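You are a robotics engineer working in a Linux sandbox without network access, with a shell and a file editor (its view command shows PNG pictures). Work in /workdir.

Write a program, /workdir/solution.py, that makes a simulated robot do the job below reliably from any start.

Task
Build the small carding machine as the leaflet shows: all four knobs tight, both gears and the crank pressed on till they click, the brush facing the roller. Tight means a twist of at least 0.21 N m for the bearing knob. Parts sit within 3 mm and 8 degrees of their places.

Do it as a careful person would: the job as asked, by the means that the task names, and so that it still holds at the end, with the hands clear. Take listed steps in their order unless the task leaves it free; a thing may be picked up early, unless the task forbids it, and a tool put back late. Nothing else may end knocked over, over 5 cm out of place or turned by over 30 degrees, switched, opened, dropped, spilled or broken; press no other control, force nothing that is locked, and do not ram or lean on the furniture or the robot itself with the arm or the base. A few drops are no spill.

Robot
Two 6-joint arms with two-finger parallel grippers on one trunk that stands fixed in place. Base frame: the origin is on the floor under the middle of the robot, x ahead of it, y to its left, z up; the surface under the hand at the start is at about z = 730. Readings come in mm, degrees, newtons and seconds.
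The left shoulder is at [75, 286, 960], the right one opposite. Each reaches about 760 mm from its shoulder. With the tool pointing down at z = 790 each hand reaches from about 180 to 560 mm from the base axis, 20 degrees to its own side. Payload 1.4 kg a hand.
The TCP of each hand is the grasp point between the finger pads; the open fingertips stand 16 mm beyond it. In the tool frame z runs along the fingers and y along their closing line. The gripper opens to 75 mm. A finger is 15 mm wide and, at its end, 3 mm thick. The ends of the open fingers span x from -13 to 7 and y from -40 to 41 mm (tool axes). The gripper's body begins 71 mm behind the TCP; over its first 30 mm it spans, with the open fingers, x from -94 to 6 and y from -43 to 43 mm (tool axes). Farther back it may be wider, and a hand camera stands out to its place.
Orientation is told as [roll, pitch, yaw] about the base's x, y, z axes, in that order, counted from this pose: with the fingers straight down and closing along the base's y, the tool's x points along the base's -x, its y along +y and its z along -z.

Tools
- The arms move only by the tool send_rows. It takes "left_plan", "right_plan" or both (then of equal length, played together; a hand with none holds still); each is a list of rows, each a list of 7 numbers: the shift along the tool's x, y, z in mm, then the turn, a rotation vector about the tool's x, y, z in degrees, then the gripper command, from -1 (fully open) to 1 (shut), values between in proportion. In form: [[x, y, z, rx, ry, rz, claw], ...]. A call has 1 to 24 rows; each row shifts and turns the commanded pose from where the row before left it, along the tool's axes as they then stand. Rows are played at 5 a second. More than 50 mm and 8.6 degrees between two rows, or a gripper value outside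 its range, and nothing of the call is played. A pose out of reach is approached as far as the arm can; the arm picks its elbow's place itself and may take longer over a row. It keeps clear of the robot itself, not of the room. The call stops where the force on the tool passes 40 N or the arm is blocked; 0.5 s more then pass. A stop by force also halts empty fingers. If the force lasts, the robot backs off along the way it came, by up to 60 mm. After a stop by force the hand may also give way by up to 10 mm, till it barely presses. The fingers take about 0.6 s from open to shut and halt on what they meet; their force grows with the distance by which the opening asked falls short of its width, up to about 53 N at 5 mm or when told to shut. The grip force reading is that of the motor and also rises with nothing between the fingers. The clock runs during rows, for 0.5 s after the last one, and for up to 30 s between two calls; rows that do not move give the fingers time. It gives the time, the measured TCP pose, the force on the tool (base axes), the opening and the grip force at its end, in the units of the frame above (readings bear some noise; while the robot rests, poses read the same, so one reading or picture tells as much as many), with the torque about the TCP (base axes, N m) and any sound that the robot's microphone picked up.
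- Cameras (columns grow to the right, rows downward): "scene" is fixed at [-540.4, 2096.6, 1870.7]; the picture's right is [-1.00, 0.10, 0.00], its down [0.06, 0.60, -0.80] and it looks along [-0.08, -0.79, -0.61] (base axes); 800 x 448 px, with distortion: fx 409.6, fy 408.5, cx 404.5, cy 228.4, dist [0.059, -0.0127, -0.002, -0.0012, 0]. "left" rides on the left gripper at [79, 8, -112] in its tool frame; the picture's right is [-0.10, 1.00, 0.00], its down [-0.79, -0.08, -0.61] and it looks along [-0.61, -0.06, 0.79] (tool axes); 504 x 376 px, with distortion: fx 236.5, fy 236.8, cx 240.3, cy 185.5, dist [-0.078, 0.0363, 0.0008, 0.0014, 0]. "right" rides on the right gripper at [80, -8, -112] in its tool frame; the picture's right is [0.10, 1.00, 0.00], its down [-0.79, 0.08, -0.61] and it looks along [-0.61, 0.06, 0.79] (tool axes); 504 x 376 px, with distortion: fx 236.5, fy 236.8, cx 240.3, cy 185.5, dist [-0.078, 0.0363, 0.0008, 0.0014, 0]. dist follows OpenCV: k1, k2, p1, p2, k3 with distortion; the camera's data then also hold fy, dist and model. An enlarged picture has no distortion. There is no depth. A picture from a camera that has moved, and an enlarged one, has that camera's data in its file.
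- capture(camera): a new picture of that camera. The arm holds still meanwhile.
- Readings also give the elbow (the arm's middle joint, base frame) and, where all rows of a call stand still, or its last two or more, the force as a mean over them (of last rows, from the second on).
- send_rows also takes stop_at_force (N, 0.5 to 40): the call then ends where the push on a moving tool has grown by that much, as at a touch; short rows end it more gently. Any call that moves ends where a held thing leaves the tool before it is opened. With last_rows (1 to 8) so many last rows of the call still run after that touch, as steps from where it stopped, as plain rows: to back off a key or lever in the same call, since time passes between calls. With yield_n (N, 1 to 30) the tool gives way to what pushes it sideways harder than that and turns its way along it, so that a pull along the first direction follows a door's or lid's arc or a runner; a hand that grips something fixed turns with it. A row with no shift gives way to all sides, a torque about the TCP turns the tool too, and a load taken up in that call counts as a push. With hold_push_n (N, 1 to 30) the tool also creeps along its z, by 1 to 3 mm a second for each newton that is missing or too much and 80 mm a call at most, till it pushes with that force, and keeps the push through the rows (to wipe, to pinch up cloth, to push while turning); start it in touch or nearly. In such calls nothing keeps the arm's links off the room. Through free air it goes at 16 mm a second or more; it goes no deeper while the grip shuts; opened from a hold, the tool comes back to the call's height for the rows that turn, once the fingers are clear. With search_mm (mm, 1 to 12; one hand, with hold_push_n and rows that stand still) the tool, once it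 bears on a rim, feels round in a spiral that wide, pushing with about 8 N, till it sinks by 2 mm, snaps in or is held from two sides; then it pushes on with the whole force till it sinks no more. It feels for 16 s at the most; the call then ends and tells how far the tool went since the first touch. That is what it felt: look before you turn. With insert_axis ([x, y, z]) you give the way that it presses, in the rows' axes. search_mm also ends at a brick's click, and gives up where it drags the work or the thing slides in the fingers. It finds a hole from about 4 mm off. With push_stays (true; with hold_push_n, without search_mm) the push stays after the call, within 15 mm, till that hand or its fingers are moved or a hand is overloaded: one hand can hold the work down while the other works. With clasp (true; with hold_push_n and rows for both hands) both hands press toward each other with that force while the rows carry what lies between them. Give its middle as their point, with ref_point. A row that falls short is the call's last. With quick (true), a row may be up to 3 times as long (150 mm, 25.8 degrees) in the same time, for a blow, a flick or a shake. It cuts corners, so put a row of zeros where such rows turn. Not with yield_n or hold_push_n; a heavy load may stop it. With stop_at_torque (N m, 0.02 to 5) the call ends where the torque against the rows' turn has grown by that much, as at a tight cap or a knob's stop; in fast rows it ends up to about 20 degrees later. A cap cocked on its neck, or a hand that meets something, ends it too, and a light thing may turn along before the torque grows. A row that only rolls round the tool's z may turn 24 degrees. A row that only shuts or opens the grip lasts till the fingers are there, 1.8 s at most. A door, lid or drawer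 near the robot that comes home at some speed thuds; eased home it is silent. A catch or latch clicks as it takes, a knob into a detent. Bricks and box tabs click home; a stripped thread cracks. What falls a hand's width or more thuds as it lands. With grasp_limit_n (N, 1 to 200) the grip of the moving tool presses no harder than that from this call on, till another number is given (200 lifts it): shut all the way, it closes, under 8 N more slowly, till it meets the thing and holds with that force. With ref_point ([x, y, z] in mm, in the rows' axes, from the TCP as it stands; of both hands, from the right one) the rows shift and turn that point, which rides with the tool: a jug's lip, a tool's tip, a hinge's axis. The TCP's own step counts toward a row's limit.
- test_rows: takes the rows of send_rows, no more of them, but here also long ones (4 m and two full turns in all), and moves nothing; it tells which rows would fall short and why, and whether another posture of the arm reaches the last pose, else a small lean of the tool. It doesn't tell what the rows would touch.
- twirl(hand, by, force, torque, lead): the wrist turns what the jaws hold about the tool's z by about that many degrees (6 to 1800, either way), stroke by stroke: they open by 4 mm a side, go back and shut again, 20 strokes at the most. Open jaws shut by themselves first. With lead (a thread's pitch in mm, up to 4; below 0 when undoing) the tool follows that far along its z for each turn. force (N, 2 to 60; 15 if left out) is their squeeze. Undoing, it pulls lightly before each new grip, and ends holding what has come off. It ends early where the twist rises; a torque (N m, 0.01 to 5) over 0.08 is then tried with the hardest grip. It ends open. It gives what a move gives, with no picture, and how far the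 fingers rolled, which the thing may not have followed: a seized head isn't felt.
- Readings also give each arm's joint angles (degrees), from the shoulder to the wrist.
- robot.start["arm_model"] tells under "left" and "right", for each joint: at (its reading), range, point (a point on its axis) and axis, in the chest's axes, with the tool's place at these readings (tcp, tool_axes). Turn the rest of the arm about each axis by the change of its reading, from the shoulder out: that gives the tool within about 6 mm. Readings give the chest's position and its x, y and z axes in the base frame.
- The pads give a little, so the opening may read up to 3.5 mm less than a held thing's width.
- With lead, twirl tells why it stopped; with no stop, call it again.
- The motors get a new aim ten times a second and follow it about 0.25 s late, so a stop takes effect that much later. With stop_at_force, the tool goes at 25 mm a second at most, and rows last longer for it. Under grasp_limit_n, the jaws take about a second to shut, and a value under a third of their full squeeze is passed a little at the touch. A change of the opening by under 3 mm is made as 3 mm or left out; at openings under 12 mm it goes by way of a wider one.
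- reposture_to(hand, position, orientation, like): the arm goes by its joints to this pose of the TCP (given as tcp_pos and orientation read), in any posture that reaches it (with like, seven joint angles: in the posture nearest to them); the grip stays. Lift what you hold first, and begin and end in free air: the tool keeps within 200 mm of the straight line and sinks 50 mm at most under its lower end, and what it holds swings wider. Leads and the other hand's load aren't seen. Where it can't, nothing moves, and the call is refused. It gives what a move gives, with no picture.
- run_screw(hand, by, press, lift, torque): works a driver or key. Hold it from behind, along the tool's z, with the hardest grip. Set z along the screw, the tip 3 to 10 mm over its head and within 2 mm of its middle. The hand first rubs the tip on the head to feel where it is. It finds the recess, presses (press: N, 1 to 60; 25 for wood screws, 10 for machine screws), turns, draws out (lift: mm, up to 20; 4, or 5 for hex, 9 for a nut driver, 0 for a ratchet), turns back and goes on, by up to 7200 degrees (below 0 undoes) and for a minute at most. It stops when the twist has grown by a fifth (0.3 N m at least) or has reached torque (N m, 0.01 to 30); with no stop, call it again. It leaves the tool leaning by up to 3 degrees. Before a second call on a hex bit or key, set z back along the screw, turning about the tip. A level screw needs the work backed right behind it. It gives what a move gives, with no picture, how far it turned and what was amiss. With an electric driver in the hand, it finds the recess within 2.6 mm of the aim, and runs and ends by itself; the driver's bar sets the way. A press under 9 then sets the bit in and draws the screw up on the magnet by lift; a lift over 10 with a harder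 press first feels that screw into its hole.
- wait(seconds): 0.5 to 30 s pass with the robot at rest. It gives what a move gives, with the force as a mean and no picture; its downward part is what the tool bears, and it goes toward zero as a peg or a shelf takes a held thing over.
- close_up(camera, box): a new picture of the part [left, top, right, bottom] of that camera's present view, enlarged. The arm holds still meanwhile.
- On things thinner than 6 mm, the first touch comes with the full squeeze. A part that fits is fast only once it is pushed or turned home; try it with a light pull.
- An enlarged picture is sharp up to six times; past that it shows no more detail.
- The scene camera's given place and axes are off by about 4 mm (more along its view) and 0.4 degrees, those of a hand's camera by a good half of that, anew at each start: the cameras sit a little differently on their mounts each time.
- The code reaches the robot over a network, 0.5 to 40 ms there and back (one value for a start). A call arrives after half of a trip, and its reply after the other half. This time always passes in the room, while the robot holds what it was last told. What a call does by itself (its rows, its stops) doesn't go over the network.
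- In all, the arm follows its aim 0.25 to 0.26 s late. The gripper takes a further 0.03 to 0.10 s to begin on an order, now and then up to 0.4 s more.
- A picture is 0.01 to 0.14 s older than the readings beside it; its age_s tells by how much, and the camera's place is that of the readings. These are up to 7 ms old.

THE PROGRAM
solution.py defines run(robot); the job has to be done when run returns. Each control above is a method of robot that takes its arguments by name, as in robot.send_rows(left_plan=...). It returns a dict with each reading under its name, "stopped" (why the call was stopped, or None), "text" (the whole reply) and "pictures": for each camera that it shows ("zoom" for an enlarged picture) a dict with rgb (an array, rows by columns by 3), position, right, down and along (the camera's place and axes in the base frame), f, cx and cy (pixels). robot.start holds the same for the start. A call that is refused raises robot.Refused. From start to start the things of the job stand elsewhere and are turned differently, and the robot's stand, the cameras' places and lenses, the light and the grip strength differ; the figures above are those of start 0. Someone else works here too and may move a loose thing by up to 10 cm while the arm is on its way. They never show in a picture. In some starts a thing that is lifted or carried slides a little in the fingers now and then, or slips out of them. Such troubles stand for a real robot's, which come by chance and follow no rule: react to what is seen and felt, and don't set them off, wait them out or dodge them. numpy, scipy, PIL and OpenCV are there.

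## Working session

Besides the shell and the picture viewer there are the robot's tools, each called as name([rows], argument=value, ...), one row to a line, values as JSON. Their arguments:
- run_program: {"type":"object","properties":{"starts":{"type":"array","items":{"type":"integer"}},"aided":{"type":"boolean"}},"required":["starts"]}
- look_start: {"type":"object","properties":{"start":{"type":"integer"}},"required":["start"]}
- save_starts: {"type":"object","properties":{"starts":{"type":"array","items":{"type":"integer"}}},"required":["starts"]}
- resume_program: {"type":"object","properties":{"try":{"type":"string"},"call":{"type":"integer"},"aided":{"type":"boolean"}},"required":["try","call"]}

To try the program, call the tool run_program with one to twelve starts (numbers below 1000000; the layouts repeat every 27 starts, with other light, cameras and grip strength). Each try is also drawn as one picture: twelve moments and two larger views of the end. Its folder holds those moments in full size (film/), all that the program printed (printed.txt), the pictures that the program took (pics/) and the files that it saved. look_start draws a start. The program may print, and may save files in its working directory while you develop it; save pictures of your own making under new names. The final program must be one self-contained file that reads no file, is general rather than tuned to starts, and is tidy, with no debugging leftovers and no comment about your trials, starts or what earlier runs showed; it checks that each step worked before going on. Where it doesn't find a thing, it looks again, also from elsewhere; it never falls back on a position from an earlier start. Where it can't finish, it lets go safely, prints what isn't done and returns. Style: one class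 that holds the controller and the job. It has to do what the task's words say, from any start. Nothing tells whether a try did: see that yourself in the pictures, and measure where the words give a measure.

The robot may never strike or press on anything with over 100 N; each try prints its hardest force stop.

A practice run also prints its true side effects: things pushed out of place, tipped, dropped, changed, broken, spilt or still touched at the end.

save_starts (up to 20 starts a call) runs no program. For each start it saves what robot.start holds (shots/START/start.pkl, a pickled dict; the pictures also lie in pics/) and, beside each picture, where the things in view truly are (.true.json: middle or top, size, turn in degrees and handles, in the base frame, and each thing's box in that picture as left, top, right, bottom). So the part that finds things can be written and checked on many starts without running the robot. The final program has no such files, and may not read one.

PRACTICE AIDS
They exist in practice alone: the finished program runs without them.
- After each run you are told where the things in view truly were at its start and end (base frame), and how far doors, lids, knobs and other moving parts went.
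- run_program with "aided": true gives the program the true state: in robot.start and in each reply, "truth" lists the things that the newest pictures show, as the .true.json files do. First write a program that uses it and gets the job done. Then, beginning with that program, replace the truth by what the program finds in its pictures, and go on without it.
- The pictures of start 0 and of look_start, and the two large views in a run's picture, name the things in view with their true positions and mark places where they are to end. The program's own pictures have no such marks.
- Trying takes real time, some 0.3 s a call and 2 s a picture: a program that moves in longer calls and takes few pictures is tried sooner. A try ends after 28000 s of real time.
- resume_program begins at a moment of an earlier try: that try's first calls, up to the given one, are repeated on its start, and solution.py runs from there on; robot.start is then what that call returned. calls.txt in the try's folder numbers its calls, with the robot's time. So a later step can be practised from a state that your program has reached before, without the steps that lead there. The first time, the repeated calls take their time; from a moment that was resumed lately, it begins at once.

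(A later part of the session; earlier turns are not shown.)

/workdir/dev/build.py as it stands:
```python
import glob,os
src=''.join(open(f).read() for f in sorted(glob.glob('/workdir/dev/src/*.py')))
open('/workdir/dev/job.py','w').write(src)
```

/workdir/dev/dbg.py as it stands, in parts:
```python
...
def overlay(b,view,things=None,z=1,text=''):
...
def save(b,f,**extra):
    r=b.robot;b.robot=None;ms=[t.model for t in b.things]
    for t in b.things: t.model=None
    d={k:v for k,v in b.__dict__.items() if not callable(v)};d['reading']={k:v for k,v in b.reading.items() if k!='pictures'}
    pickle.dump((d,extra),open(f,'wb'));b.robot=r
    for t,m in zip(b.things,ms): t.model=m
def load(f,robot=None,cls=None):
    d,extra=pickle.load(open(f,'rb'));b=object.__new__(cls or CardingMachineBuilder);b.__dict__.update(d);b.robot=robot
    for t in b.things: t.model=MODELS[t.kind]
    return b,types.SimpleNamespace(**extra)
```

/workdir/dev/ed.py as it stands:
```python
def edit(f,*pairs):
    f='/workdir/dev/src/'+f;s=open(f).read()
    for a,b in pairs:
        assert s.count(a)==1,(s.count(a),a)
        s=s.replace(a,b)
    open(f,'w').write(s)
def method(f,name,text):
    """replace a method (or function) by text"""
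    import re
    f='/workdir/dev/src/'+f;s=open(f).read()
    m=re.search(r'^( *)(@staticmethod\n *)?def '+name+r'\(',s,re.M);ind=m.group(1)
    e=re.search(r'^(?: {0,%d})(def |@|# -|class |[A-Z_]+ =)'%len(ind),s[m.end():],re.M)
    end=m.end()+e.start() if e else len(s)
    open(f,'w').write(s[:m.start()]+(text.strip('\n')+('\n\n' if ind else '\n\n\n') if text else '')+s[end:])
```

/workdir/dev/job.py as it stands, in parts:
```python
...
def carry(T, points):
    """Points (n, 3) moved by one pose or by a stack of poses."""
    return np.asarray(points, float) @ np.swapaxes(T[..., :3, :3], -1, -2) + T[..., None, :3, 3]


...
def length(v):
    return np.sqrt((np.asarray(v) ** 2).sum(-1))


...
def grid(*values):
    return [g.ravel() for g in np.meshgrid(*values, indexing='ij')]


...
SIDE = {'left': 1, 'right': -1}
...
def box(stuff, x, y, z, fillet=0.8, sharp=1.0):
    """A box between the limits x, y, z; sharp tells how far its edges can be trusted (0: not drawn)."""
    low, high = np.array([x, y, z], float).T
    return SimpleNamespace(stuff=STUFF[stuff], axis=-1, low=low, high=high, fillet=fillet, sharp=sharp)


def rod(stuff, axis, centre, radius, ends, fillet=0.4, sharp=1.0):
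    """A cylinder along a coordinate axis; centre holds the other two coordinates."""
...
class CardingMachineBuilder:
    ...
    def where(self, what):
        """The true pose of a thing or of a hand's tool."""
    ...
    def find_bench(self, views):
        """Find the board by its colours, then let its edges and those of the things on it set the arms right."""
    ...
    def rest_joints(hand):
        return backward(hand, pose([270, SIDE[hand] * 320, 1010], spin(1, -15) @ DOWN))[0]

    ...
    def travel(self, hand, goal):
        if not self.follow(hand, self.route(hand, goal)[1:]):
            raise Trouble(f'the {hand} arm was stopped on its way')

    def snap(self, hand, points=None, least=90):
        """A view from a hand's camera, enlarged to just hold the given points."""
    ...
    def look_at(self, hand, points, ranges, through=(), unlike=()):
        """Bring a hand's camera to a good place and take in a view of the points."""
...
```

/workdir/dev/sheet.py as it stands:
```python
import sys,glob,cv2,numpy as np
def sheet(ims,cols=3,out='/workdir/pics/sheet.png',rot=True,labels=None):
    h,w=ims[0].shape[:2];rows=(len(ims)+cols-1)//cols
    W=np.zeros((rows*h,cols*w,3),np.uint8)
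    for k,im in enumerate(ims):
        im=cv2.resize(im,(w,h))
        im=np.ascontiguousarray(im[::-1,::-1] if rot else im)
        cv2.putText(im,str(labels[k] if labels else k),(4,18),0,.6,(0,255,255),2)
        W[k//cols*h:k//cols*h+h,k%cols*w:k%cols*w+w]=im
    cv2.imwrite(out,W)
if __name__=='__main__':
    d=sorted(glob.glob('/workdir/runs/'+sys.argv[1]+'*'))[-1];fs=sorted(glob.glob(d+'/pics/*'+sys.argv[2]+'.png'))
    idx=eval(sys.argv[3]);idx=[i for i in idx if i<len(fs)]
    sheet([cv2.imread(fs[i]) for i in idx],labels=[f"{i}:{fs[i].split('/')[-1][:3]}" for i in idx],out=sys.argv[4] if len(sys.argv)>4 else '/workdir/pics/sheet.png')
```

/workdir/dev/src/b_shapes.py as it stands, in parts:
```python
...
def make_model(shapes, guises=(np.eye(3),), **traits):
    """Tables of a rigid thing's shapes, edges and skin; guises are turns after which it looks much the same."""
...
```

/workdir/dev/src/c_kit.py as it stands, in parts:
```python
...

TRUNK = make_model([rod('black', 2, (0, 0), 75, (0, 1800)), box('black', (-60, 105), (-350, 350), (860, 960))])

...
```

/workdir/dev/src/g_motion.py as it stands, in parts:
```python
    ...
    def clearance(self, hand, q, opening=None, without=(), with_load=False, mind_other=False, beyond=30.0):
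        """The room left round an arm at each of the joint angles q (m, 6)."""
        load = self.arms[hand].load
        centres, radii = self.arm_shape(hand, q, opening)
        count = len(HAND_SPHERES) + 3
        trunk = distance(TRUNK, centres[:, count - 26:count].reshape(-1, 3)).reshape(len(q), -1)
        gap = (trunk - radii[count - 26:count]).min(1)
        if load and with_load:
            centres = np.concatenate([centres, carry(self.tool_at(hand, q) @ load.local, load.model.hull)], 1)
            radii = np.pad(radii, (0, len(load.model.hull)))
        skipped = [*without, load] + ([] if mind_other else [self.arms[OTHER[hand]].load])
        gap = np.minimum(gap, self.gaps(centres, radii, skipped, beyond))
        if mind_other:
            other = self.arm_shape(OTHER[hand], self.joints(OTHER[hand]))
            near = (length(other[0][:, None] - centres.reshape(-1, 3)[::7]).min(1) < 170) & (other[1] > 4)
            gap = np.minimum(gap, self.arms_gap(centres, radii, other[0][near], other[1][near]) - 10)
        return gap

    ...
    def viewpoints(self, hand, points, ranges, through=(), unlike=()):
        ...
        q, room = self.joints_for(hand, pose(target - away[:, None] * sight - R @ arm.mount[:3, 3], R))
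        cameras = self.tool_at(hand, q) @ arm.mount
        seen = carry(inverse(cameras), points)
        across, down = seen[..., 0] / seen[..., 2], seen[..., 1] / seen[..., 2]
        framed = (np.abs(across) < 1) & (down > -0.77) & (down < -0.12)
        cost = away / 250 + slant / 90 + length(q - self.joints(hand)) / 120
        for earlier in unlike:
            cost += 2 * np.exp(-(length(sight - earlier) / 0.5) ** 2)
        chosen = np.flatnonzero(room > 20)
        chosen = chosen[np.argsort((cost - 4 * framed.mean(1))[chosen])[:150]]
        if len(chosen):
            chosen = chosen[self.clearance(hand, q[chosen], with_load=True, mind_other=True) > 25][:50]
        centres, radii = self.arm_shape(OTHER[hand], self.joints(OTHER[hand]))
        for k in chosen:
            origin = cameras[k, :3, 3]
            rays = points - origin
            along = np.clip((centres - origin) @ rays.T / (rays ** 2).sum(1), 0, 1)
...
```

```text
left 130 130 [ 0.63 -0.23 -0.74] 0.2 9.6 bench 0.77/68 frame 0.87/333 large roller 0.74/109 large gear 0.29/26
left 130 390 [ 0.63  0.23 -0.74] 0.1 11.6 bench 0.67/135 large roller 0.70/88
left -90 390 [ 0.35  0.29 -0.89] 0.1 13.5 bench 0.65/210 large roller 0.67/63 large gear 0.65/55
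left -90 130 [ 0.51  0.44 -0.74] 0.2 16.8 bench 0.75/251 frame 0.84/119 large roller 0.50/26 large gear 0.58/34 pick 0.74/30
left 130 130 [ 0.23  0.4  -0.89] 0.2 19.8 bench 0.59/82 frame 0.78/291 large roller 0.39/25
left 130 390 [ 0.14  0.83 -0.54] 0.1 21.9 bench 0.69/122 large roller 0.74/94
left -90 390 [-0.15  0.83 -0.54] 0.1 24.4 bench 0.45/174 large roller 0.73/20 large gear 0.53/68
right -90 130 [ 0.52  0.43 -0.74] 0.2 30.6 bench 0.78/305 frame 0.79/109 small roller 0.61/13 small gear 0.54/37 crank 0.61/39 pick 0.78/21 washer 0.76/24 washer 0.82/25 washer 0.78/31 washer 0.85/31
right 130 130 [ 0.63  0.23 -0.74] 0.2 33.0 bench 0.83/97 frame 0.80/395 small roller 0.70/69
right 130 390 [ 0.62 -0.22 -0.75] 0.1 35.2 bench 0.81/155 small roller 0.77/81
right -90 390 [ 0.63 -0.23 -0.74] 0.1 37.7 bench 0.89/198 small roller 0.85/33 crank 0.49/48 washer 0.86/24
right -90 130 [ 0.63 -0.22 -0.75] 0.2 40.4 bench 0.80/285 frame 0.80/188 small roller 0.68/30 small gear 0.63/30 crank 0.73/33 pick 0.81/28 washer 0.76/30 washer 0.65/30 washer 0.73/27 washer 0.73/24
right 130 130 [ 0.15  0.82 -0.55] 0.2 45.6 bench 0.62/256 frame 0.66/370 small roller 0.74/95 large roller 0.55/23 pick 0.49/19
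right 130 390 [ 0.51  0.43 -0.74] 0.2 48.6 bench 0.81/157 frame 0.66/65 small roller 0.68/54
right -90 390 [ 0.51  0.43 -0.74] 0.2 51.8 bench 0.87/258 frame 0.89/21 small roller 0.66/33 small gear 0.62/26 crank 0.72/39 washer 0.76/17 washer 0.77/22 washer 0.81/20 washer 0.78/20
[427.97 119.55 740.81]

start 7: the program ran to its end; ended at 56 s after 40 calls; force stops 0; side effects: none; picture: runs/018_start7/film.png
truly, at the start (base frame, mm): feed chute middle [263.0, 272.0, 749.0], turned -86.0 degrees; bearing block middle [395.0, 378.0, 747.0], turned 0.0 degrees; bearing cap middle [342.0, -312.0, 746.0], turned 171.0 degrees; brass washer middle [260.0, -70.0, 749.0], turned -90.0 degrees; brass washer middle [260.0, -120.0, 749.0], turned -90.0 degrees; bearing block middle [383.0, 471.0, 744.0], turned 175.0 degrees; bearing cap middle [395.0, -386.0, 746.0], turned 0.0 degrees; brass washer middle [260.0, -170.0, 749.0], turned -90.0 degrees; brass washer middle [260.0, -220.0, 749.0], turned -90.0 degrees; large carding roller middle [467.0, 277.0, 798.0], turned -90.0 degrees; small carding roller middle [474.0, -243.0, 768.0], turned -90.0 degrees; packer brush middle [399.0, -26.0, 758.0], turned 174.0 degrees; batt pick middle [335.0, 25.0, 793.0], turned -90.0 degrees; bearing knob middle [388.0, 121.0, 755.0], turned 13.0 degrees; bearing knob middle [380.0, -129.0, 755.0], turned -19.0 degrees; bearing knob middle [322.0, -73.0, 755.0], turned -32.0 degrees
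truly, at the end (base frame, mm): feed chute middle [263.0, 272.0, 749.0], turned -86.0 degrees; bearing block middle [395.0, 378.0, 747.0], turned 0.0 degrees; bearing cap middle [342.0, -312.0, 746.0], turned 171.0 degrees; brass washer middle [260.0, -70.0, 749.0], turned -90.0 degrees; brass washer middle [260.0, -120.0, 749.0], turned -90.0 degrees; bearing block middle [383.0, 471.0, 744.0], turned 175.0 degrees; bearing cap middle [395.0, -386.0, 746.0], turned 0.0 degrees; brass washer middle [260.0, -170.0, 749.0], turned -90.0 degrees; brass washer middle [260.0, -220.0, 749.0], turned -90.0 degrees; large carding roller middle [467.0, 277.0, 798.0], turned -90.0 degrees; small carding roller middle [474.0, -243.0, 768.0], turned -90.0 degrees; packer brush middle [399.0, -26.0, 758.0], turned 174.0 degrees; batt pick middle [335.0, 25.0, 793.0], turned -90.0 degrees; bearing knob middle [388.0, 121.0, 755.0], turned 13.0 degrees; bearing knob middle [380.0, -129.0, 755.0], turned -19.0 degrees; bearing knob middle [322.0, -73.0, 755.0], turned -32.0 degrees
True [402.83  12.13 740.62]
left -90 130 [ 0.35 -0.29 -0.89] 0.2 7.9 bench 0.91/278 frame 0.91/92 large roller 0.88/15 large gear 0.71/60 pick 0.68/19 washer 0.73/22
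left 130 130 [ 0.63 -0.23 -0.74] 0.2 9.8 bench 0.80/68 frame 0.93/327 large roller 0.81/112 large gear 0.35/25
left 130 390 [ 0.67  0.   -0.74] 0.1 12.0 bench 0.68/118 large roller 0.77/84
left -90 390 [ 0.66 -0.01 -0.75] 0.1 14.4 bench 0.60/211 frame 0.89/32 large roller 0.81/18 large gear 0.73/54
left -90 130 [-0.11 -0.66 -0.74] 0.2 20.1 bench 0.79/227 frame 0.88/162 large gear 0.58/57 crank 0.69/17 pick 0.68/20 washer 0.68/18 washer 0.70/14 washer 0.71/13 washer 0.65/13
left 130 130 [ 0.12 -0.66 -0.74] 0.2 22.2 bench 0.65/182 frame 0.86/315 large roller 0.89/97 large gear 0.58/20
left 130 390 [ 0.73 -0.61 -0.31] 0.1 26.0 bench 0.54/145 frame 0.82/60 large roller 0.73/93
left -90 390 [ 0.64 -0.54 -0.55] 0.2 28.2 bench 0.66/253 frame 0.73/149 large roller 0.60/64 large gear 0.73/55
right -90 130 [ 0.43  0.16 -0.89] 0.2 33.5 bench 0.89/228 frame 0.84/169 small gear 0.74/37 crank 0.85/40 pick 0.83/26 washer 0.79/27 washer 0.81/29 washer 0.82/30 washer 0.83/29
right 130 130 [ 0.63  0.23 -0.74] 0.2 35.5 bench 0.86/91 frame 0.86/402 small roller 0.75/73
right 130 390 [ 0.63 -0.23 -0.74] 0.1 37.4 bench 0.93/163 small roller 0.76/72
right -90 390 [ 0.62 -0.23 -0.75] 0.1 39.7 bench 0.65/203 small roller 0.85/40 crank 0.52/47 washer 0.00/26
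right -90 130 [ 0.63  0.23 -0.75] 0.2 42.5 bench 0.61/237 frame 0.84/264 small gear 0.74/34 crank 0.73/35 pick 0.83/23 washer 0.85/29 washer 0.77/28 washer 0.83/29 washer 0.83/29
right 130 130 [ 0.16  0.82 -0.55] 0.2 47.1 bench 0.67/254 frame 0.73/363 small roller 0.79/94 large roller 0.68/34 pick 0.51/17
right 130 390 [ 0.52  0.43 -0.74] 0.1 49.4 bench 0.93/146 frame 0.86/73 small roller 0.74/52
right -90 390 [ 0.79  0.28 -0.55] 0.2 53.0 bench 0.51/279 frame 0.64/114 small roller 0.61/31 large roller 0.27/12 small gear 0.42/26 crank 0.76/35 pick 0.50/11 washer 0.01/19 washer 0.00/20 washer 0.00/21
[405.57  13.79 740.73]

start 8: the program ran to its end; ended at 55 s after 38 calls; force stops 0; side effects: none; picture: runs/018_start8/film.png
truly, at the start (base frame, mm): feed chute middle [485.0, 75.0, 749.0], turned -90.0 degrees; bearing block middle [545.0, 328.0, 747.0], turned 0.0 degrees; bearing cap middle [545.0, -388.0, 746.0], turned 0.0 degrees; brass washer middle [410.0, -120.0, 749.0], turned -90.0 degrees; brass washer middle [410.0, -170.0, 749.0], turned -90.0 degrees; bearing block middle [625.0, 401.0, 747.0], turned -160.0 degrees; bearing cap middle [545.0, -436.0, 746.0], turned 0.0 degrees; brass washer middle [410.0, -220.0, 749.0], turned -90.0 degrees; brass washer middle [410.0, -270.0, 749.0], turned -90.0 degrees; large carding roller middle [617.0, 227.0, 798.0], turned -90.0 degrees; small carding roller middle [624.0, -293.0, 768.0], turned -90.0 degrees; packer brush middle [543.0, -115.0, 758.0], turned 14.0 degrees; batt pick middle [485.0, -25.0, 793.0], turned -90.0 degrees; bearing knob middle [513.0, 273.0, 755.0], turned 83.0 degrees; bearing knob middle [428.0, 244.0, 755.0], turned -142.0 degrees; bearing knob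 middle [379.0, 171.0, 755.0], turned 145.0 degrees
truly, at the end (base frame, mm): feed chute middle [485.0, 75.0, 749.0], turned -90.0 degrees; bearing block middle [545.0, 328.0, 747.0], turned 0.0 degrees; bearing cap middle [545.0, -388.0, 746.0], turned 0.0 degrees; brass washer middle [410.0, -120.0, 749.0], turned -90.0 degrees; brass washer middle [410.0, -170.0, 749.0], turned -90.0 degrees; bearing block middle [625.0, 401.0, 747.0], turned -160.0 degrees; bearing cap middle [545.0, -436.0, 746.0], turned 0.0 degrees; brass washer middle [410.0, -220.0, 749.0], turned -90.0 degrees; brass washer middle [410.0, -270.0, 749.0], turned -90.0 degrees; large carding roller middle [617.0, 227.0, 798.0], turned -90.0 degrees; small carding roller middle [624.0, -293.0, 768.0], turned -90.0 degrees; packer brush middle [543.0, -115.0, 758.0], turned 14.0 degrees; batt pick middle [485.0, -25.0, 793.0], turned -90.0 degrees; bearing knob middle [513.0, 273.0, 755.0], turned 83.0 degrees; bearing knob middle [428.0, 244.0, 755.0], turned -142.0 degrees; bearing knob middle [379.0, 171.0, 755.0], turned 145.0 degrees
True [534.17 -26.8  737.72]
left -90 130 [ 0.64 -0.23 -0.74] 0.2 7.2 bench 0.92/191 frame 0.82/129 large gear 0.83/50 pick 0.58/22
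left 130 130 [ 0.63 -0.22 -0.74] 0.2 9.8 bench 0.77/68 frame 0.93/334 large roller 0.79/107 large gear 0.38/24
left 130 390 [ 0.63  0.22 -0.74] 0.1 11.7 bench 0.82/145 large roller 0.77/83 large gear 0.28/16
left -90 390 [ 0.35  0.29 -0.89] 0.1 13.6 bench 0.89/212 large roller 0.75/60 large gear 0.73/54
left -90 130 [ 0.64  0.53 -0.55] 0.2 16.6 bench 0.83/268 frame 0.87/126 large roller 0.56/60 large gear 0.54/26 pick 0.82/30
left 130 130 [ 0.65  0.53 -0.54] 0.2 18.9 bench 0.69/53 frame 0.88/303 large roller 0.41/34 pick 0.43/10
left 130 390 [ 0.73 -0.61 -0.31] 0.2 24.3 bench 0.65/150 frame 0.83/61 large roller 0.69/89
left -90 390 [ 0.72 -0.62 -0.31] 0.2 26.8 bench 0.74/284 frame 0.79/143 large roller 0.64/62 large gear 0.79/56 pick 0.99/11
right -90 130 [ 0.63  0.23 -0.74] 0.2 31.4 bench 0.80/250 frame 0.76/187 small gear 0.69/34 crank 0.56/28 pick 0.67/24 washer 0.72/26 washer 0.69/29 washer 0.73/30 washer 0.79/28
right 130 130 [ 0.64  0.54 -0.55] 0.2 34.4 bench 0.65/77 frame 0.72/484 small roller 0.64/82
right 130 390 [ 0.79  0.29 -0.54] 0.1 36.5 bench 0.80/139 frame 0.71/101 small roller 0.70/54
right -90 390 [ 0.79  0.29 -0.54] 0.2 39.0 bench 0.78/277 frame 0.64/121 small roller 0.56/32 large roller 0.21/10 small gear 0.54/26 crank 0.70/32 washer 0.85/19 washer 0.87/22 washer 0.85/23
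right -90 130 [ 0.15  0.83 -0.54] 0.2 41.9 bench 0.75/357 frame 0.71/323 small roller 0.78/16 small gear 0.62/25 crank 0.63/74 pick 0.62/17 washer 0.85/22 washer 0.89/26 washer 0.86/31 washer 0.87/39
right 130 130 [ 0.23  0.4  -0.89] 0.2 44.7 bench 0.70/142 frame 0.62/342 small roller 0.65/66 small gear 0.47/33 washer 0.75/24 washer 0.77/11
right 130 390 [ 0.65 -0.54 -0.54] 0.1 50.0 bench 0.93/124 small roller 0.68/82
right -90 390 [ 0.64 -0.54 -0.55] 0.1 52.5 bench 0.90/194 small roller 0.73/39 crank 0.74/49 washer 0.88/44
[531.28 -30.32 739.48]

start 9: the program ran to its end; ended at 51 s after 38 calls; force stops 0; side effects: none; picture: runs/018_start9/film.png
truly, at the start (base frame, mm): feed chute middle [335.0, 125.0, 749.0], turned -90.0 degrees; bearing block middle [395.0, 378.0, 747.0], turned 0.0 degrees; bearing cap middle [395.0, -338.0, 746.0], turned 0.0 degrees; brass washer middle [260.0, -70.0, 749.0], turned -90.0 degrees; brass washer middle [260.0, -120.0, 749.0], turned -90.0 degrees; bearing block middle [394.0, 467.0, 746.0], turned 22.0 degrees; bearing cap middle [459.0, -379.0, 746.0], turned -175.0 degrees; brass washer middle [260.0, -170.0, 749.0], turned -90.0 degrees; brass washer middle [260.0, -220.0, 749.0], turned -90.0 degrees; large carding roller middle [467.0, 277.0, 798.0], turned -90.0 degrees; small carding roller middle [474.0, -243.0, 768.0], turned -90.0 degrees; packer brush middle [367.0, -139.0, 756.0], turned 16.0 degrees; batt pick middle [335.0, 25.0, 793.0], turned -90.0 degrees; bearing knob middle [242.0, 234.0, 755.0], turned -116.0 degrees; bearing knob middle [233.0, 182.0, 755.0], turned 117.0 degrees; bearing knob middle [370.0, -25.0, 755.0], turned -81.0 degrees
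truly, at the end (base frame, mm): feed chute middle [335.0, 125.0, 749.0], turned -90.0 degrees; bearing block middle [395.0, 378.0, 747.0], turned 0.0 degrees; bearing cap middle [395.0, -338.0, 746.0], turned 0.0 degrees; brass washer middle [260.0, -70.0, 749.0], turned -90.0 degrees; brass washer middle [260.0, -120.0, 749.0], turned -90.0 degrees; bearing block middle [394.0, 467.0, 746.0], turned 22.0 degrees; bearing cap middle [459.0, -379.0, 746.0], turned -175.0 degrees; brass washer middle [260.0, -170.0, 749.0], turned -90.0 degrees; brass washer middle [260.0, -220.0, 749.0], turned -90.0 degrees; large carding roller middle [467.0, 277.0, 798.0], turned -90.0 degrees; small carding roller middle [474.0, -243.0, 768.0], turned -90.0 degrees; packer brush middle [367.0, -139.0, 756.0], turned 16.0 degrees; batt pick middle [335.0, 25.0, 793.0], turned -90.0 degrees; bearing knob middle [242.0, 234.0, 755.0], turned -116.0 degrees; bearing knob middle [233.0, 182.0, 755.0], turned 117.0 degrees; bearing knob middle [370.0, -25.0, 755.0], turned -81.0 degrees
True [391.46  16.88 739.19]
left -90 130 [ 0.43 -0.17 -0.89] 0.2 8.1 bench 0.92/192 frame 0.94/157 large gear 0.76/62 pick 0.63/24
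left 130 130 [ 0.63 -0.23 -0.74] 0.2 10.0 bench 0.79/70 frame 0.93/333 large roller 0.76/104 large gear 0.42/27
left 130 390 [ 0.63  0.23 -0.74] 0.1 12.0 bench 0.80/133 large roller 0.78/79 large gear 0.39/13
left -90 390 [ 0.35  0.29 -0.89] 0.1 13.8 bench 0.91/210 large roller 0.73/57 large gear 0.77/56
left -90 130 [-0.11 -0.66 -0.74] 0.2 18.1 bench 0.75/250 frame 0.89/166 large roller 0.87/53 large gear 0.42/60 small gear 0.54/10 pick 0.75/18 washer 0.73/16 washer 0.80/14 washer 0.71/14 washer 0.78/14
left 130 130 [ 0.09 -0.44 -0.89] 0.2 20.6 bench 0.73/219 frame 0.82/312 large roller 0.79/92 large gear 0.76/19
left 130 390 [ 0.72 -0.61 -0.32] 0.1 24.5 bench 0.71/142 frame 0.78/59 large roller 0.71/91
left -90 390 [ 0.5  -0.43 -0.75] 0.1 26.8 bench 0.86/237 frame 0.93/82 large roller 0.64/50 large gear 0.72/55
right -90 130 [ 0.36  0.3  -0.88] 0.2 31.6 bench 0.87/289 frame 0.96/121 small roller 0.74/21 small gear 0.52/39 crank 0.59/44 pick 0.61/17 washer 0.80/29 washer 0.81/29 washer 0.82/29 washer 0.82/31
right 130 130 [ 0.64  0.23 -0.73] 0.2 33.5 bench 0.87/99 frame 0.88/400 small roller 0.75/68
right 130 390 [ 0.63 -0.23 -0.74] 0.1 35.5 bench 0.86/148 small roller 0.75/67
right -90 390 [ 0.63 -0.23 -0.74] 0.1 37.7 bench 0.58/202 small roller 0.77/37 crank 0.54/49 washer 0.04/24
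right -90 130 [-0.04 -0.21 -0.98] 0.2 41.0 bench 0.91/222 frame 0.89/231 small roller 0.59/31 small gear 0.54/32 crank 0.74/46 washer 0.67/28 washer 0.87/25 washer 0.90/24 washer 0.70/10
right 130 130 [ 0.2  -0.08 -0.98] 0.1 43.1 bench 0.59/133 frame 0.66/266 small roller 0.66/18
right 130 390 [ 0.41 -0.74 -0.53] 0.1 45.8 bench 0.81/128 small roller 0.80/55
right -90 390 [ 0.11 -0.67 -0.73] 0.1 47.9 bench 0.93/177 small roller 0.76/19 crank 0.80/63
[393.16  17.37 739.64]

start 10: the program ran to its end; ended at 53 s after 38 calls; force stops 0; side effects: none; picture: runs/018_start10/film.png
truly, at the start (base frame, mm): feed chute middle [294.0, 83.0, 749.0], turned -137.0 degrees; bearing block middle [395.0, 328.0, 747.0], turned 0.0 degrees; bearing cap middle [395.0, -388.0, 746.0], turned 0.0 degrees; brass washer middle [260.0, -120.0, 749.0], turned -90.0 degrees; brass washer middle [260.0, -170.0, 749.0], turned -90.0 degrees; bearing block middle [463.0, 397.0, 747.0], turned -167.0 degrees; bearing cap middle [401.0, -478.0, 745.0], turned -166.0 degrees; brass washer middle [260.0, -220.0, 749.0], turned -90.0 degrees; brass washer middle [260.0, -270.0, 749.0], turned -90.0 degrees; large carding roller middle [467.0, 227.0, 798.0], turned -90.0 degrees; small carding roller middle [474.0, -293.0, 768.0], turned -90.0 degrees; packer brush middle [390.0, -102.0, 758.0], turned -2.0 degrees; batt pick middle [335.0, -25.0, 793.0], turned -90.0 degrees; bearing knob middle [215.0, 200.0, 746.0], turned 84.0 degrees; bearing knob middle [265.0, 191.0, 755.0], turned 81.0 degrees; bearing knob middle [400.0, -154.0, 755.0], turned 178.0 degrees
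truly, at the end (base frame, mm): feed chute middle [294.0, 83.0, 749.0], turned -137.0 degrees; bearing block middle [395.0, 328.0, 747.0], turned 0.0 degrees; bearing cap middle [395.0, -388.0, 746.0], turned 0.0 degrees; brass washer middle [260.0, -120.0, 749.0], turned -90.0 degrees; brass washer middle [260.0, -170.0, 749.0], turned -90.0 degrees; bearing block middle [463.0, 397.0, 747.0], turned -167.0 degrees; bearing cap middle [401.0, -478.0, 745.0], turned -166.0 degrees; brass washer middle [260.0, -220.0, 749.0], turned -90.0 degrees; brass washer middle [260.0, -270.0, 749.0], turned -90.0 degrees; large carding roller middle [467.0, 227.0, 798.0], turned -90.0 degrees; small carding roller middle [474.0, -293.0, 768.0], turned -90.0 degrees; packer brush middle [390.0, -102.0, 758.0], turned -2.0 degrees; batt pick middle [335.0, -25.0, 793.0], turned -90.0 degrees; bearing knob middle [215.0, 200.0, 746.0], turned 84.0 degrees; bearing knob middle [265.0, 191.0, 755.0], turned 81.0 degrees; bearing knob middle [400.0, -154.0, 755.0], turned 178.0 degrees
True [390.44 -23.1  739.  ]
left -90 130 [ 0.43 -0.17 -0.89] 0.2 8.4 bench 0.84/193 frame 0.70/152 large gear 0.68/63 pick 0.70/26
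left 130 130 [ 0.52 -0.43 -0.74] 0.2 10.9 bench 0.78/77 frame 0.76/418 large roller 0.57/116
left 130 390 [ 0.72 -0.61 -0.31] 0.2 13.9 bench 0.63/150 frame 0.71/61 large roller 0.66/90
left -90 390 [ 0.5  -0.44 -0.75] 0.1 16.2 bench 0.87/244 frame 0.62/83 large roller 0.64/50 large gear 0.57/47
left -90 130 [ 0.15 -0.83 -0.54] 0.2 19.1 bench 0.75/336 frame 0.72/260 small roller 0.50/30 large roller 0.76/33 large gear 0.49/92 small gear 0.36/16 crank 0.49/11 pick 0.74/18 washer 0.59/13 washer 0.62/15 washer 0.62/13 washer 0.72/13
left 130 130 [ 0.15 -0.82 -0.55] 0.2 21.6 bench 0.69/259 frame 0.56/302 small roller 0.38/19 large roller 0.75/106 pick 0.78/16 washer 0.77/16 washer 0.69/11
left 130 390 [ 0.51 -0.42 -0.75] 0.1 24.6 bench 0.70/131 frame 0.51/20 large roller 0.65/76
left -90 390 [ 0.15  0.14 -0.98] 0.1 27.1 bench 0.83/186 large roller 0.85/23 large gear 0.61/50
right -90 130 [ 0.67 -0.01 -0.74] 0.2 32.1 bench 0.57/268 frame 0.73/227 small roller 0.77/10 small gear 0.65/31 crank 0.68/36 pick 0.90/16 washer 0.87/24 washer 0.90/28 washer 0.82/28 washer 0.85/28
right 130 130 [ 0.67 -0.01 -0.74] 0.2 34.6 bench 0.85/86 frame 0.77/393 small roller 0.74/67
right 130 390 [ 0.51 -0.43 -0.74] 0.1 36.9 bench 0.72/147 small roller 0.80/78
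right -90 390 [ 0.51 -0.43 -0.74] 0.1 39.4 bench 0.81/193 small roller 0.82/43 crank 0.75/42 washer 0.91/38
right -90 130 [ 0.16 -0.13 -0.98] 0.2 41.7 bench 0.81/219 frame 0.74/241 small roller 0.74/34 small gear 0.71/27 crank 0.80/42 washer 0.56/26 washer 0.78/29 washer 0.94/27
right 130 130 [ 0.2  -0.08 -0.98] 0.1 44.0 bench 0.54/118 frame 0.67/250 small roller 0.59/18
right 130 390 [ 0.14 -0.83 -0.55] 0.1 46.7 bench 0.72/126 small roller 0.78/65
right -90 390 [-0.12 -0.67 -0.73] 0.1 48.9 bench 0.80/120 crank 0.67/73
[390.78 -22.16 740.39]

start 11: the program ran to its end; ended at 53 s after 38 calls; force stops 0; side effects: none; picture: runs/018_start11/film.png
truly, at the start (base frame, mm): feed chute middle [335.0, 75.0, 749.0], turned -90.0 degrees; bearing block middle [395.0, 328.0, 747.0], turned 0.0 degrees; bearing cap middle [395.0, -388.0, 746.0], turned 0.0 degrees; brass washer middle [260.0, -120.0, 749.0], turned -90.0 degrees; brass washer middle [260.0, -170.0, 749.0], turned -90.0 degrees; bearing block middle [395.0, 376.0, 747.0], turned 0.0 degrees; bearing cap middle [418.0, -428.0, 746.0], turned -4.0 degrees; brass washer middle [260.0, -220.0, 749.0], turned -90.0 degrees; brass washer middle [260.0, -270.0, 749.0], turned -90.0 degrees; large carding roller middle [467.0, 228.0, 798.0], turned -90.0 degrees; small carding roller middle [474.0, -292.0, 768.0], turned -90.0 degrees; packer brush middle [336.0, -145.0, 773.0], turned 89.0 degrees; batt pick middle [335.0, -25.0, 793.0], turned -90.0 degrees; bearing knob middle [217.0, 115.0, 746.0], turned -77.0 degrees; bearing knob middle [265.0, 251.0, 755.0], turned -97.0 degrees; bearing knob middle [364.0, 188.0, 755.0], turned 150.0 degrees
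truly, at the end (base frame, mm): feed chute middle [335.0, 75.0, 749.0], turned -90.0 degrees; bearing block middle [395.0, 328.0, 747.0], turned 0.0 degrees; bearing cap middle [395.0, -388.0, 746.0], turned 0.0 degrees; brass washer middle [260.0, -120.0, 749.0], turned -90.0 degrees; brass washer middle [260.0, -170.0, 749.0], turned -90.0 degrees; bearing block middle [395.0, 376.0, 747.0], turned 0.0 degrees; bearing cap middle [418.0, -428.0, 746.0], turned -4.0 degrees; brass washer middle [260.0, -220.0, 749.0], turned -90.0 degrees; brass washer middle [260.0, -270.0, 749.0], turned -90.0 degrees; large carding roller middle [467.0, 228.0, 798.0], turned -90.0 degrees; small carding roller middle [474.0, -292.0, 768.0], turned -90.0 degrees; packer brush middle [336.0, -145.0, 773.0], turned 89.0 degrees; batt pick middle [335.0, -25.0, 793.0], turned -90.0 degrees; bearing knob middle [217.0, 115.0, 746.0], turned -77.0 degrees; bearing knob middle [265.0, 251.0, 755.0], turned -97.0 degrees; bearing knob middle [364.0, 188.0, 755.0], turned 150.0 degrees
True [383.44 -29.43 738.01]
left -90 130 [ 0.43 -0.16 -0.89] 0.2 8.2 bench 0.89/191 frame 0.95/146 large gear 0.62/65 pick 0.70/26
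left 130 130 [ 0.52 -0.42 -0.74] 0.2 10.7 bench 0.76/75 frame 0.90/403 large roller 0.80/119
left 130 390 [ 0.52 -0.43 -0.74] 0.2 13.3 bench 0.92/137 frame 0.76/22 large roller 0.58/79
left -90 390 [ 0.51 -0.44 -0.74] 0.1 15.8 bench 0.93/232 frame 0.91/76 large roller 0.68/44 large gear 0.65/49
left -90 130 [-0.15 -0.83 -0.54] 0.2 18.8 bench 0.71/304 frame 0.83/157 small roller 0.44/19 large roller 0.76/65 large gear 0.51/72 crank 0.62/21 pick 0.45/15 washer 0.54/14 washer 0.60/13 washer 0.57/13 washer 0.67/13
left 130 130 [ 0.14 -0.83 -0.55] 0.2 21.0 bench 0.66/272 frame 0.81/300 small roller 0.37/18 large roller 0.83/108 pick 0.57/18 washer 0.76/14 washer 0.67/10
left 130 390 [ 0.73 -0.61 -0.31] 0.1 24.0 bench 0.85/153 frame 0.89/55 large roller 0.66/92
left -90 390 [ 0.16  0.12 -0.98] 0.1 27.3 bench 0.89/183 large roller 0.75/23 large gear 0.58/41
right -90 130 [ 0.67  0.   -0.74] 0.3 32.3 bench 0.56/267 frame 0.90/250 small roller 0.79/11 small gear 0.74/32 crank 0.83/39 pick 0.73/23 washer 0.87/28 washer 0.81/30 washer 0.79/26 washer 0.78/28
right 130 130 [ 0.67 -0.   -0.74] 0.2 35.0 bench 0.85/84 frame 0.92/388 small roller 0.72/65
right 130 390 [ 0.51 -0.43 -0.74] 0.1 37.3 bench 0.96/145 small roller 0.77/75
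right -90 390 [ 0.51 -0.43 -0.74] 0.1 39.8 bench 0.95/201 small roller 0.78/44 crank 0.86/41 washer 0.88/34
right -90 130 [ 0.16 -0.13 -0.98] 0.2 42.1 bench 0.61/211 frame 0.92/228 small roller 0.73/34 small gear 0.68/26 crank 0.78/41 washer 0.68/26 washer 0.98/29 washer 0.86/26
right 130 130 [ 0.2  -0.08 -0.98] 0.1 44.5 bench 0.61/123 frame 0.70/276 small roller 0.73/18
right 130 390 [ 0.14 -0.82 -0.55] 0.1 47.2 bench 0.83/120 small roller 0.84/61
right -90 390 [-0.12 -0.66 -0.74] 0.1 49.5 bench 0.99/114 crank 0.69/70
[381.24 -27.09 741.13]

start 12: the program ran to its end; ended at 59 s after 39 calls; force stops 0; side effects: none; picture: runs/018_start12/film.png
truly, at the start (base frame, mm): feed chute middle [303.0, 212.0, 749.0], turned -44.0 degrees; bearing block middle [445.0, 478.0, 747.0], turned 0.0 degrees; bearing cap middle [445.0, -238.0, 746.0], turned 0.0 degrees; brass washer middle [310.0, 30.0, 749.0], turned -90.0 degrees; brass washer middle [310.0, -20.0, 749.0], turned -90.0 degrees; bearing block middle [445.0, 526.0, 747.0], turned 0.0 degrees; bearing cap middle [489.0, -337.0, 744.0], turned -28.0 degrees; brass washer middle [310.0, -70.0, 749.0], turned -90.0 degrees; brass washer middle [310.0, -120.0, 749.0], turned -90.0 degrees; large carding roller middle [517.0, 377.0, 798.0], turned -90.0 degrees; small carding roller middle [524.0, -143.0, 768.0], turned -90.0 degrees; packer brush middle [389.0, 66.0, 763.0], turned 140.0 degrees; batt pick middle [385.0, 125.0, 793.0], turned -90.0 degrees; bearing knob middle [280.0, 427.0, 755.0], turned -65.0 degrees; bearing knob middle [333.0, 440.0, 755.0], turned 15.0 degrees; bearing knob middle [449.0, 277.0, 755.0], turned -39.0 degrees
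truly, at the end (base frame, mm): feed chute middle [303.0, 212.0, 749.0], turned -44.0 degrees; bearing block middle [445.0, 478.0, 747.0], turned 0.0 degrees; bearing cap middle [445.0, -238.0, 746.0], turned 0.0 degrees; brass washer middle [310.0, 30.0, 749.0], turned -90.0 degrees; brass washer middle [310.0, -20.0, 749.0], turned -90.0 degrees; bearing block middle [445.0, 526.0, 747.0], turned 0.0 degrees; bearing cap middle [489.0, -337.0, 744.0], turned -28.0 degrees; brass washer middle [310.0, -70.0, 749.0], turned -90.0 degrees; brass washer middle [310.0, -120.0, 749.0], turned -90.0 degrees; large carding roller middle [517.0, 377.0, 798.0], turned -90.0 degrees; small carding roller middle [524.0, -143.0, 768.0], turned -90.0 degrees; packer brush middle [389.0, 66.0, 763.0], turned 140.0 degrees; batt pick middle [385.0, 125.0, 793.0], turned -90.0 degrees; bearing knob middle [280.0, 427.0, 755.0], turned -65.0 degrees; bearing knob middle [333.0, 440.0, 755.0], turned 15.0 degrees; bearing knob middle [449.0, 277.0, 755.0], turned -39.0 degrees
True [425.67 112.05 737.03]
left -90 130 [ 0.46 -0.   -0.89] 0.2 8.1 bench 0.81/191 frame 0.94/105 large gear 0.63/59 pick 0.86/22
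left 130 130 [ 0.67  0.   -0.74] 0.2 10.3 bench 0.79/58 frame 0.88/332 large roller 0.66/85
left 130 390 [ 0.68 -0.   -0.74] 0.1 13.1 bench 0.92/119 large roller 0.75/80
left -90 390 [ 0.46 -0.   -0.89] 0.1 15.2 bench 0.87/195 frame 0.96/21 large roller 0.56/10 large gear 0.60/66
left -90 130 [ 0.73 -0.61 -0.31] 0.2 18.0 bench 0.05/249 frame 0.02/200 small roller 0.00/35 large gear 0.00/23 small gear 0.01/23 crank 0.01/27 pick 0.00/15 washer 0.00/20 washer 0.00/19 washer 0.01/16
left 130 130 [ 0.08 -0.45 -0.89] 0.2 22.6 bench 0.62/137 frame 0.78/325 large roller 0.66/81 large gear 0.67/14
left 130 390 [ 0.73 -0.61 -0.31] 0.1 26.0 bench 0.89/155 frame 0.81/113 large roller 0.67/69
left -90 390 [ 0.95  0.   -0.3 ] 0.1 29.4 bench 0.73/168 frame 0.09/66 large roller 0.34/15 large gear 0.64/39
right -90 130 [ 0.53  0.43 -0.73] 0.2 35.1 bench 0.76/328 frame 0.98/127 small roller 0.69/23 large roller 0.15/12 large gear 0.52/11 small gear 0.50/36 crank 0.64/39 pick 0.81/19 washer 0.72/24 washer 0.78/24 washer 0.79/30 washer 0.77/30
right 130 130 [ 0.63  0.23 -0.74] 0.2 37.6 bench 0.78/81 frame 0.80/397 small roller 0.67/67
right 130 390 [ 0.63 -0.23 -0.74] 0.1 39.8 bench 0.76/144 small roller 0.74/71
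right -90 390 [ 0.52 -0.43 -0.74] 0.1 42.1 bench 0.82/173 small roller 0.71/44 crank 0.57/53 washer 0.94/27
right -90 130 [ 0.43 -0.16 -0.89] 0.2 44.6 bench 0.86/277 frame 0.87/158 small roller 0.63/32 small gear 0.55/32 crank 0.74/28 pick 0.90/27 washer 0.85/30 washer 0.85/28 washer 0.71/25 washer 0.58/22
right 130 130 [ 0.14  0.82 -0.55] 0.2 51.0 bench 0.48/328 frame 0.65/367 small roller 0.74/85 large roller 0.30/19 pick 0.75/14
right 130 390 [ 0.52  0.43 -0.74] 0.1 54.0 bench 0.79/157 frame 0.64/78 small roller 0.63/54
right -90 390 [ 0.63  0.23 -0.74] 0.1 57.1 bench 0.77/264 frame 0.78/10 small roller 0.62/31 small gear 0.56/29 crank 0.73/42 washer 0.74/18 washer 0.66/20 washer 0.76/23
[421.44 108.15 741.57]
```

```bash
cd /workdir/runs; for d in 018*; do echo $d $(head -1 $d/printed.txt) $(tail -1 $d/printed.txt); done
```

```text
018_start1 True [387.62 122.79 739.03] [381.33 126.14 740.76]
018_start10 True [390.44 -23.1 739. ] [390.78 -22.16 740.39]
018_start11 True [383.44 -29.43 738.01] [381.24 -27.09 741.13]
018_start12 True [425.67 112.05 737.03] [421.44 108.15 741.57]
018_start2 True [547.83 -27.26 739.97] [541.37 -17.23 739.5 ]
018_start3 True [388.16 18.09 738.29] [385.12 24.08 740.53]
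018_start4 True [400.1 -33.21 740.83] [402.69 -32.6 739.6 ]
018_start5 True [496.12 68.76 739.65] [492.67 69.97 740.09]
018_start6 True [433.88 116.98 737.26] [427.97 119.55 740.81]
018_start7 True [402.83 12.13 740.62] [405.57 13.79 740.73]
018_start8 True [534.17 -26.8 737.72] [531.28 -30.32 739.48]
018_start9 True [391.46 16.88 739.19] [393.16 17.37 739.64]
```

```bash
cd /workdir; python3 - <<'E'
import cv2,numpy as np
def tile(s,k):
    im=cv2.imread(f'runs/018_start{s}/s.png');return im[k//4*376:k//4*376+376,k%4*504:k%4*504+504]
cv2.imwrite('pics/sheet.png',np.vstack([np.hstack([tile(3,15),tile(12,4),tile(12,7)]),np.hstack([tile(1,11),tile(7,11),tile(1,7)])]))
E
cat > solution.py <<'E'
import sys;sys.path.insert(0,'/workdir/dev')
from dbg import *
def run(robot):
    b=CardingMachineBuilder(robot)
    ok=b.find_bench([b.snap(h) for h in SIDE])
    assert ok
    for h in SIDE: b.travel(h,b.rest_joints(h))
    views=[];ims=[]
    for h in SIDE:
      seen={}
      for rnd in (0,1):
        for x,y in [(-90,130),(130,130),(130,390),(-90,390)]:
            gx,gy=grid([-115,-40,40,115],[-135,-45,45,135]);pts=carry(b.where(b.bench),np.c_[x+gx,SIDE[h]*y+gy,0*gx+10])
            v=b.look_at(h,pts,(330,400,480),unlike=[seen[x,y]] if rnd else []);seen[x,y]=v.sight;v.round=rnd
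            ims.append(overlay(b,v));views.append(v)
      b.travel(h,b.rest_joints(h))
    for v in views: v.blurred={};v.rgb=np.clip(v.rgb/b.arms[v.hand].gain+.5,0,255).astype(np.uint8)
    save(b,'survey.pkl',views=views);sheet(ims,4,'s.png',rot=False)
E
```

```text
(no output)
```

View /workdir/pics/sheet.png

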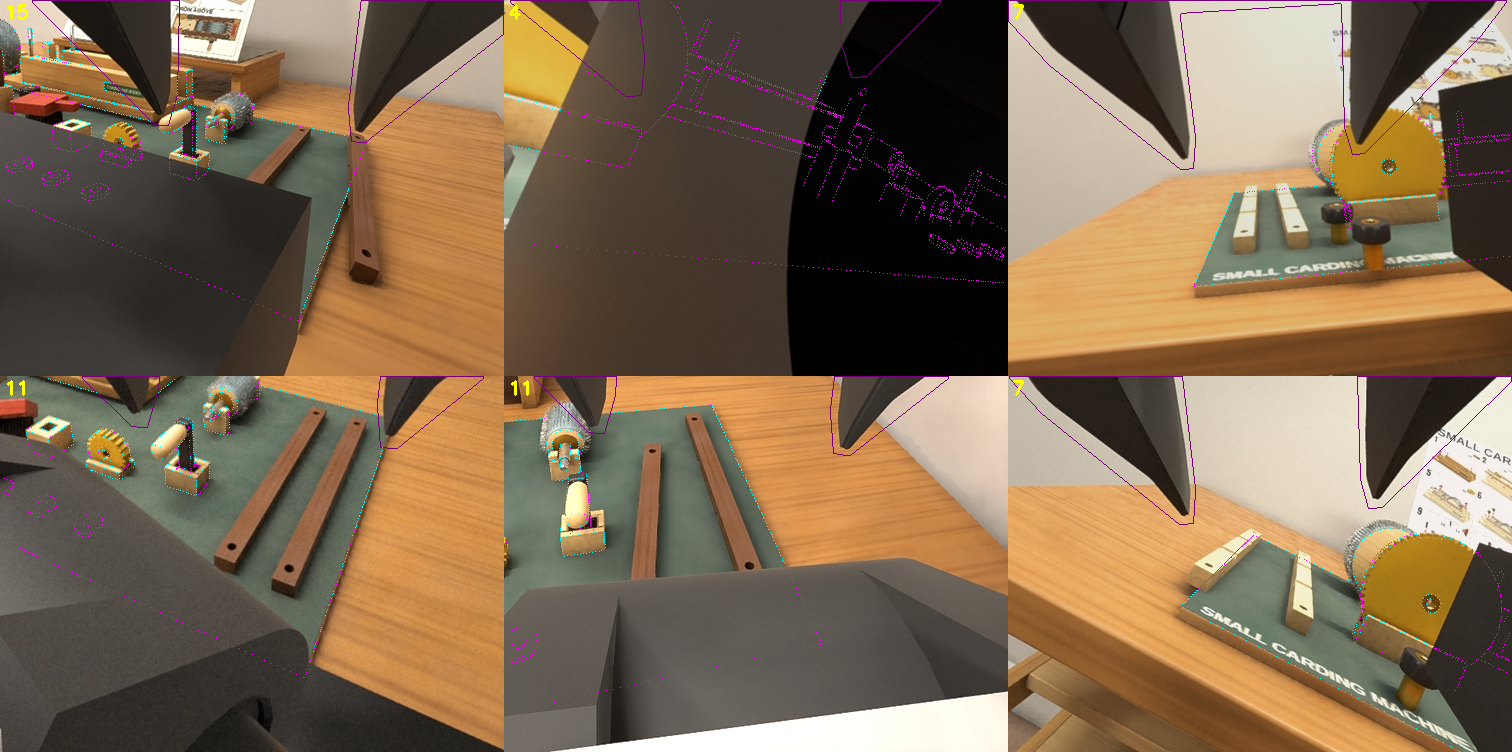

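```bash
cd /workdir/dev; cat > e1.py <<'E'
from ed import *
edit('c_kit.py',("TRUNK = make_model([rod('black', 2, (0, 0), 75, (0, 1800)), box('black', (-60, 105), (-350, 350), (860, 960))])",
"""TRUNK = make_model([rod('black', 2, (0, 0), 75, (0, 1800)), box('black', (-300, 110), (-380, 380), (840, 1030))])"""))
edit('g_motion.py',("""        gap = (trunk - radii[count - 26:count]).min(1)
""","""        gap = (trunk - radii[count - 26:count]).min(1)
        upper_arm = length(centres[:, count - 14:count - 3, None] - centres[:, None, -3:])
        gap = np.minimum(gap, (upper_arm - radii[count - 14:count - 3, None] - radii[-3:]).min((1, 2)))
"""),("chosen = np.flatnonzero(room > 20)","chosen = np.flatnonzero((room > 20) & (cameras[:, 0, 3] > 150))"))
E
python3 e1.py; python3 build.py; python3 -c "
from dbg import *
b,x=load('/workdir/runs/018_start1/survey.pkl')
print(b.clearance('left',b.rest_joints('left')[None],beyond=90),b.rest_joints('left'))"
```

```text
[46.] [ -5.45 -17.08 111.45  70.7   88.59  -5.27]
```

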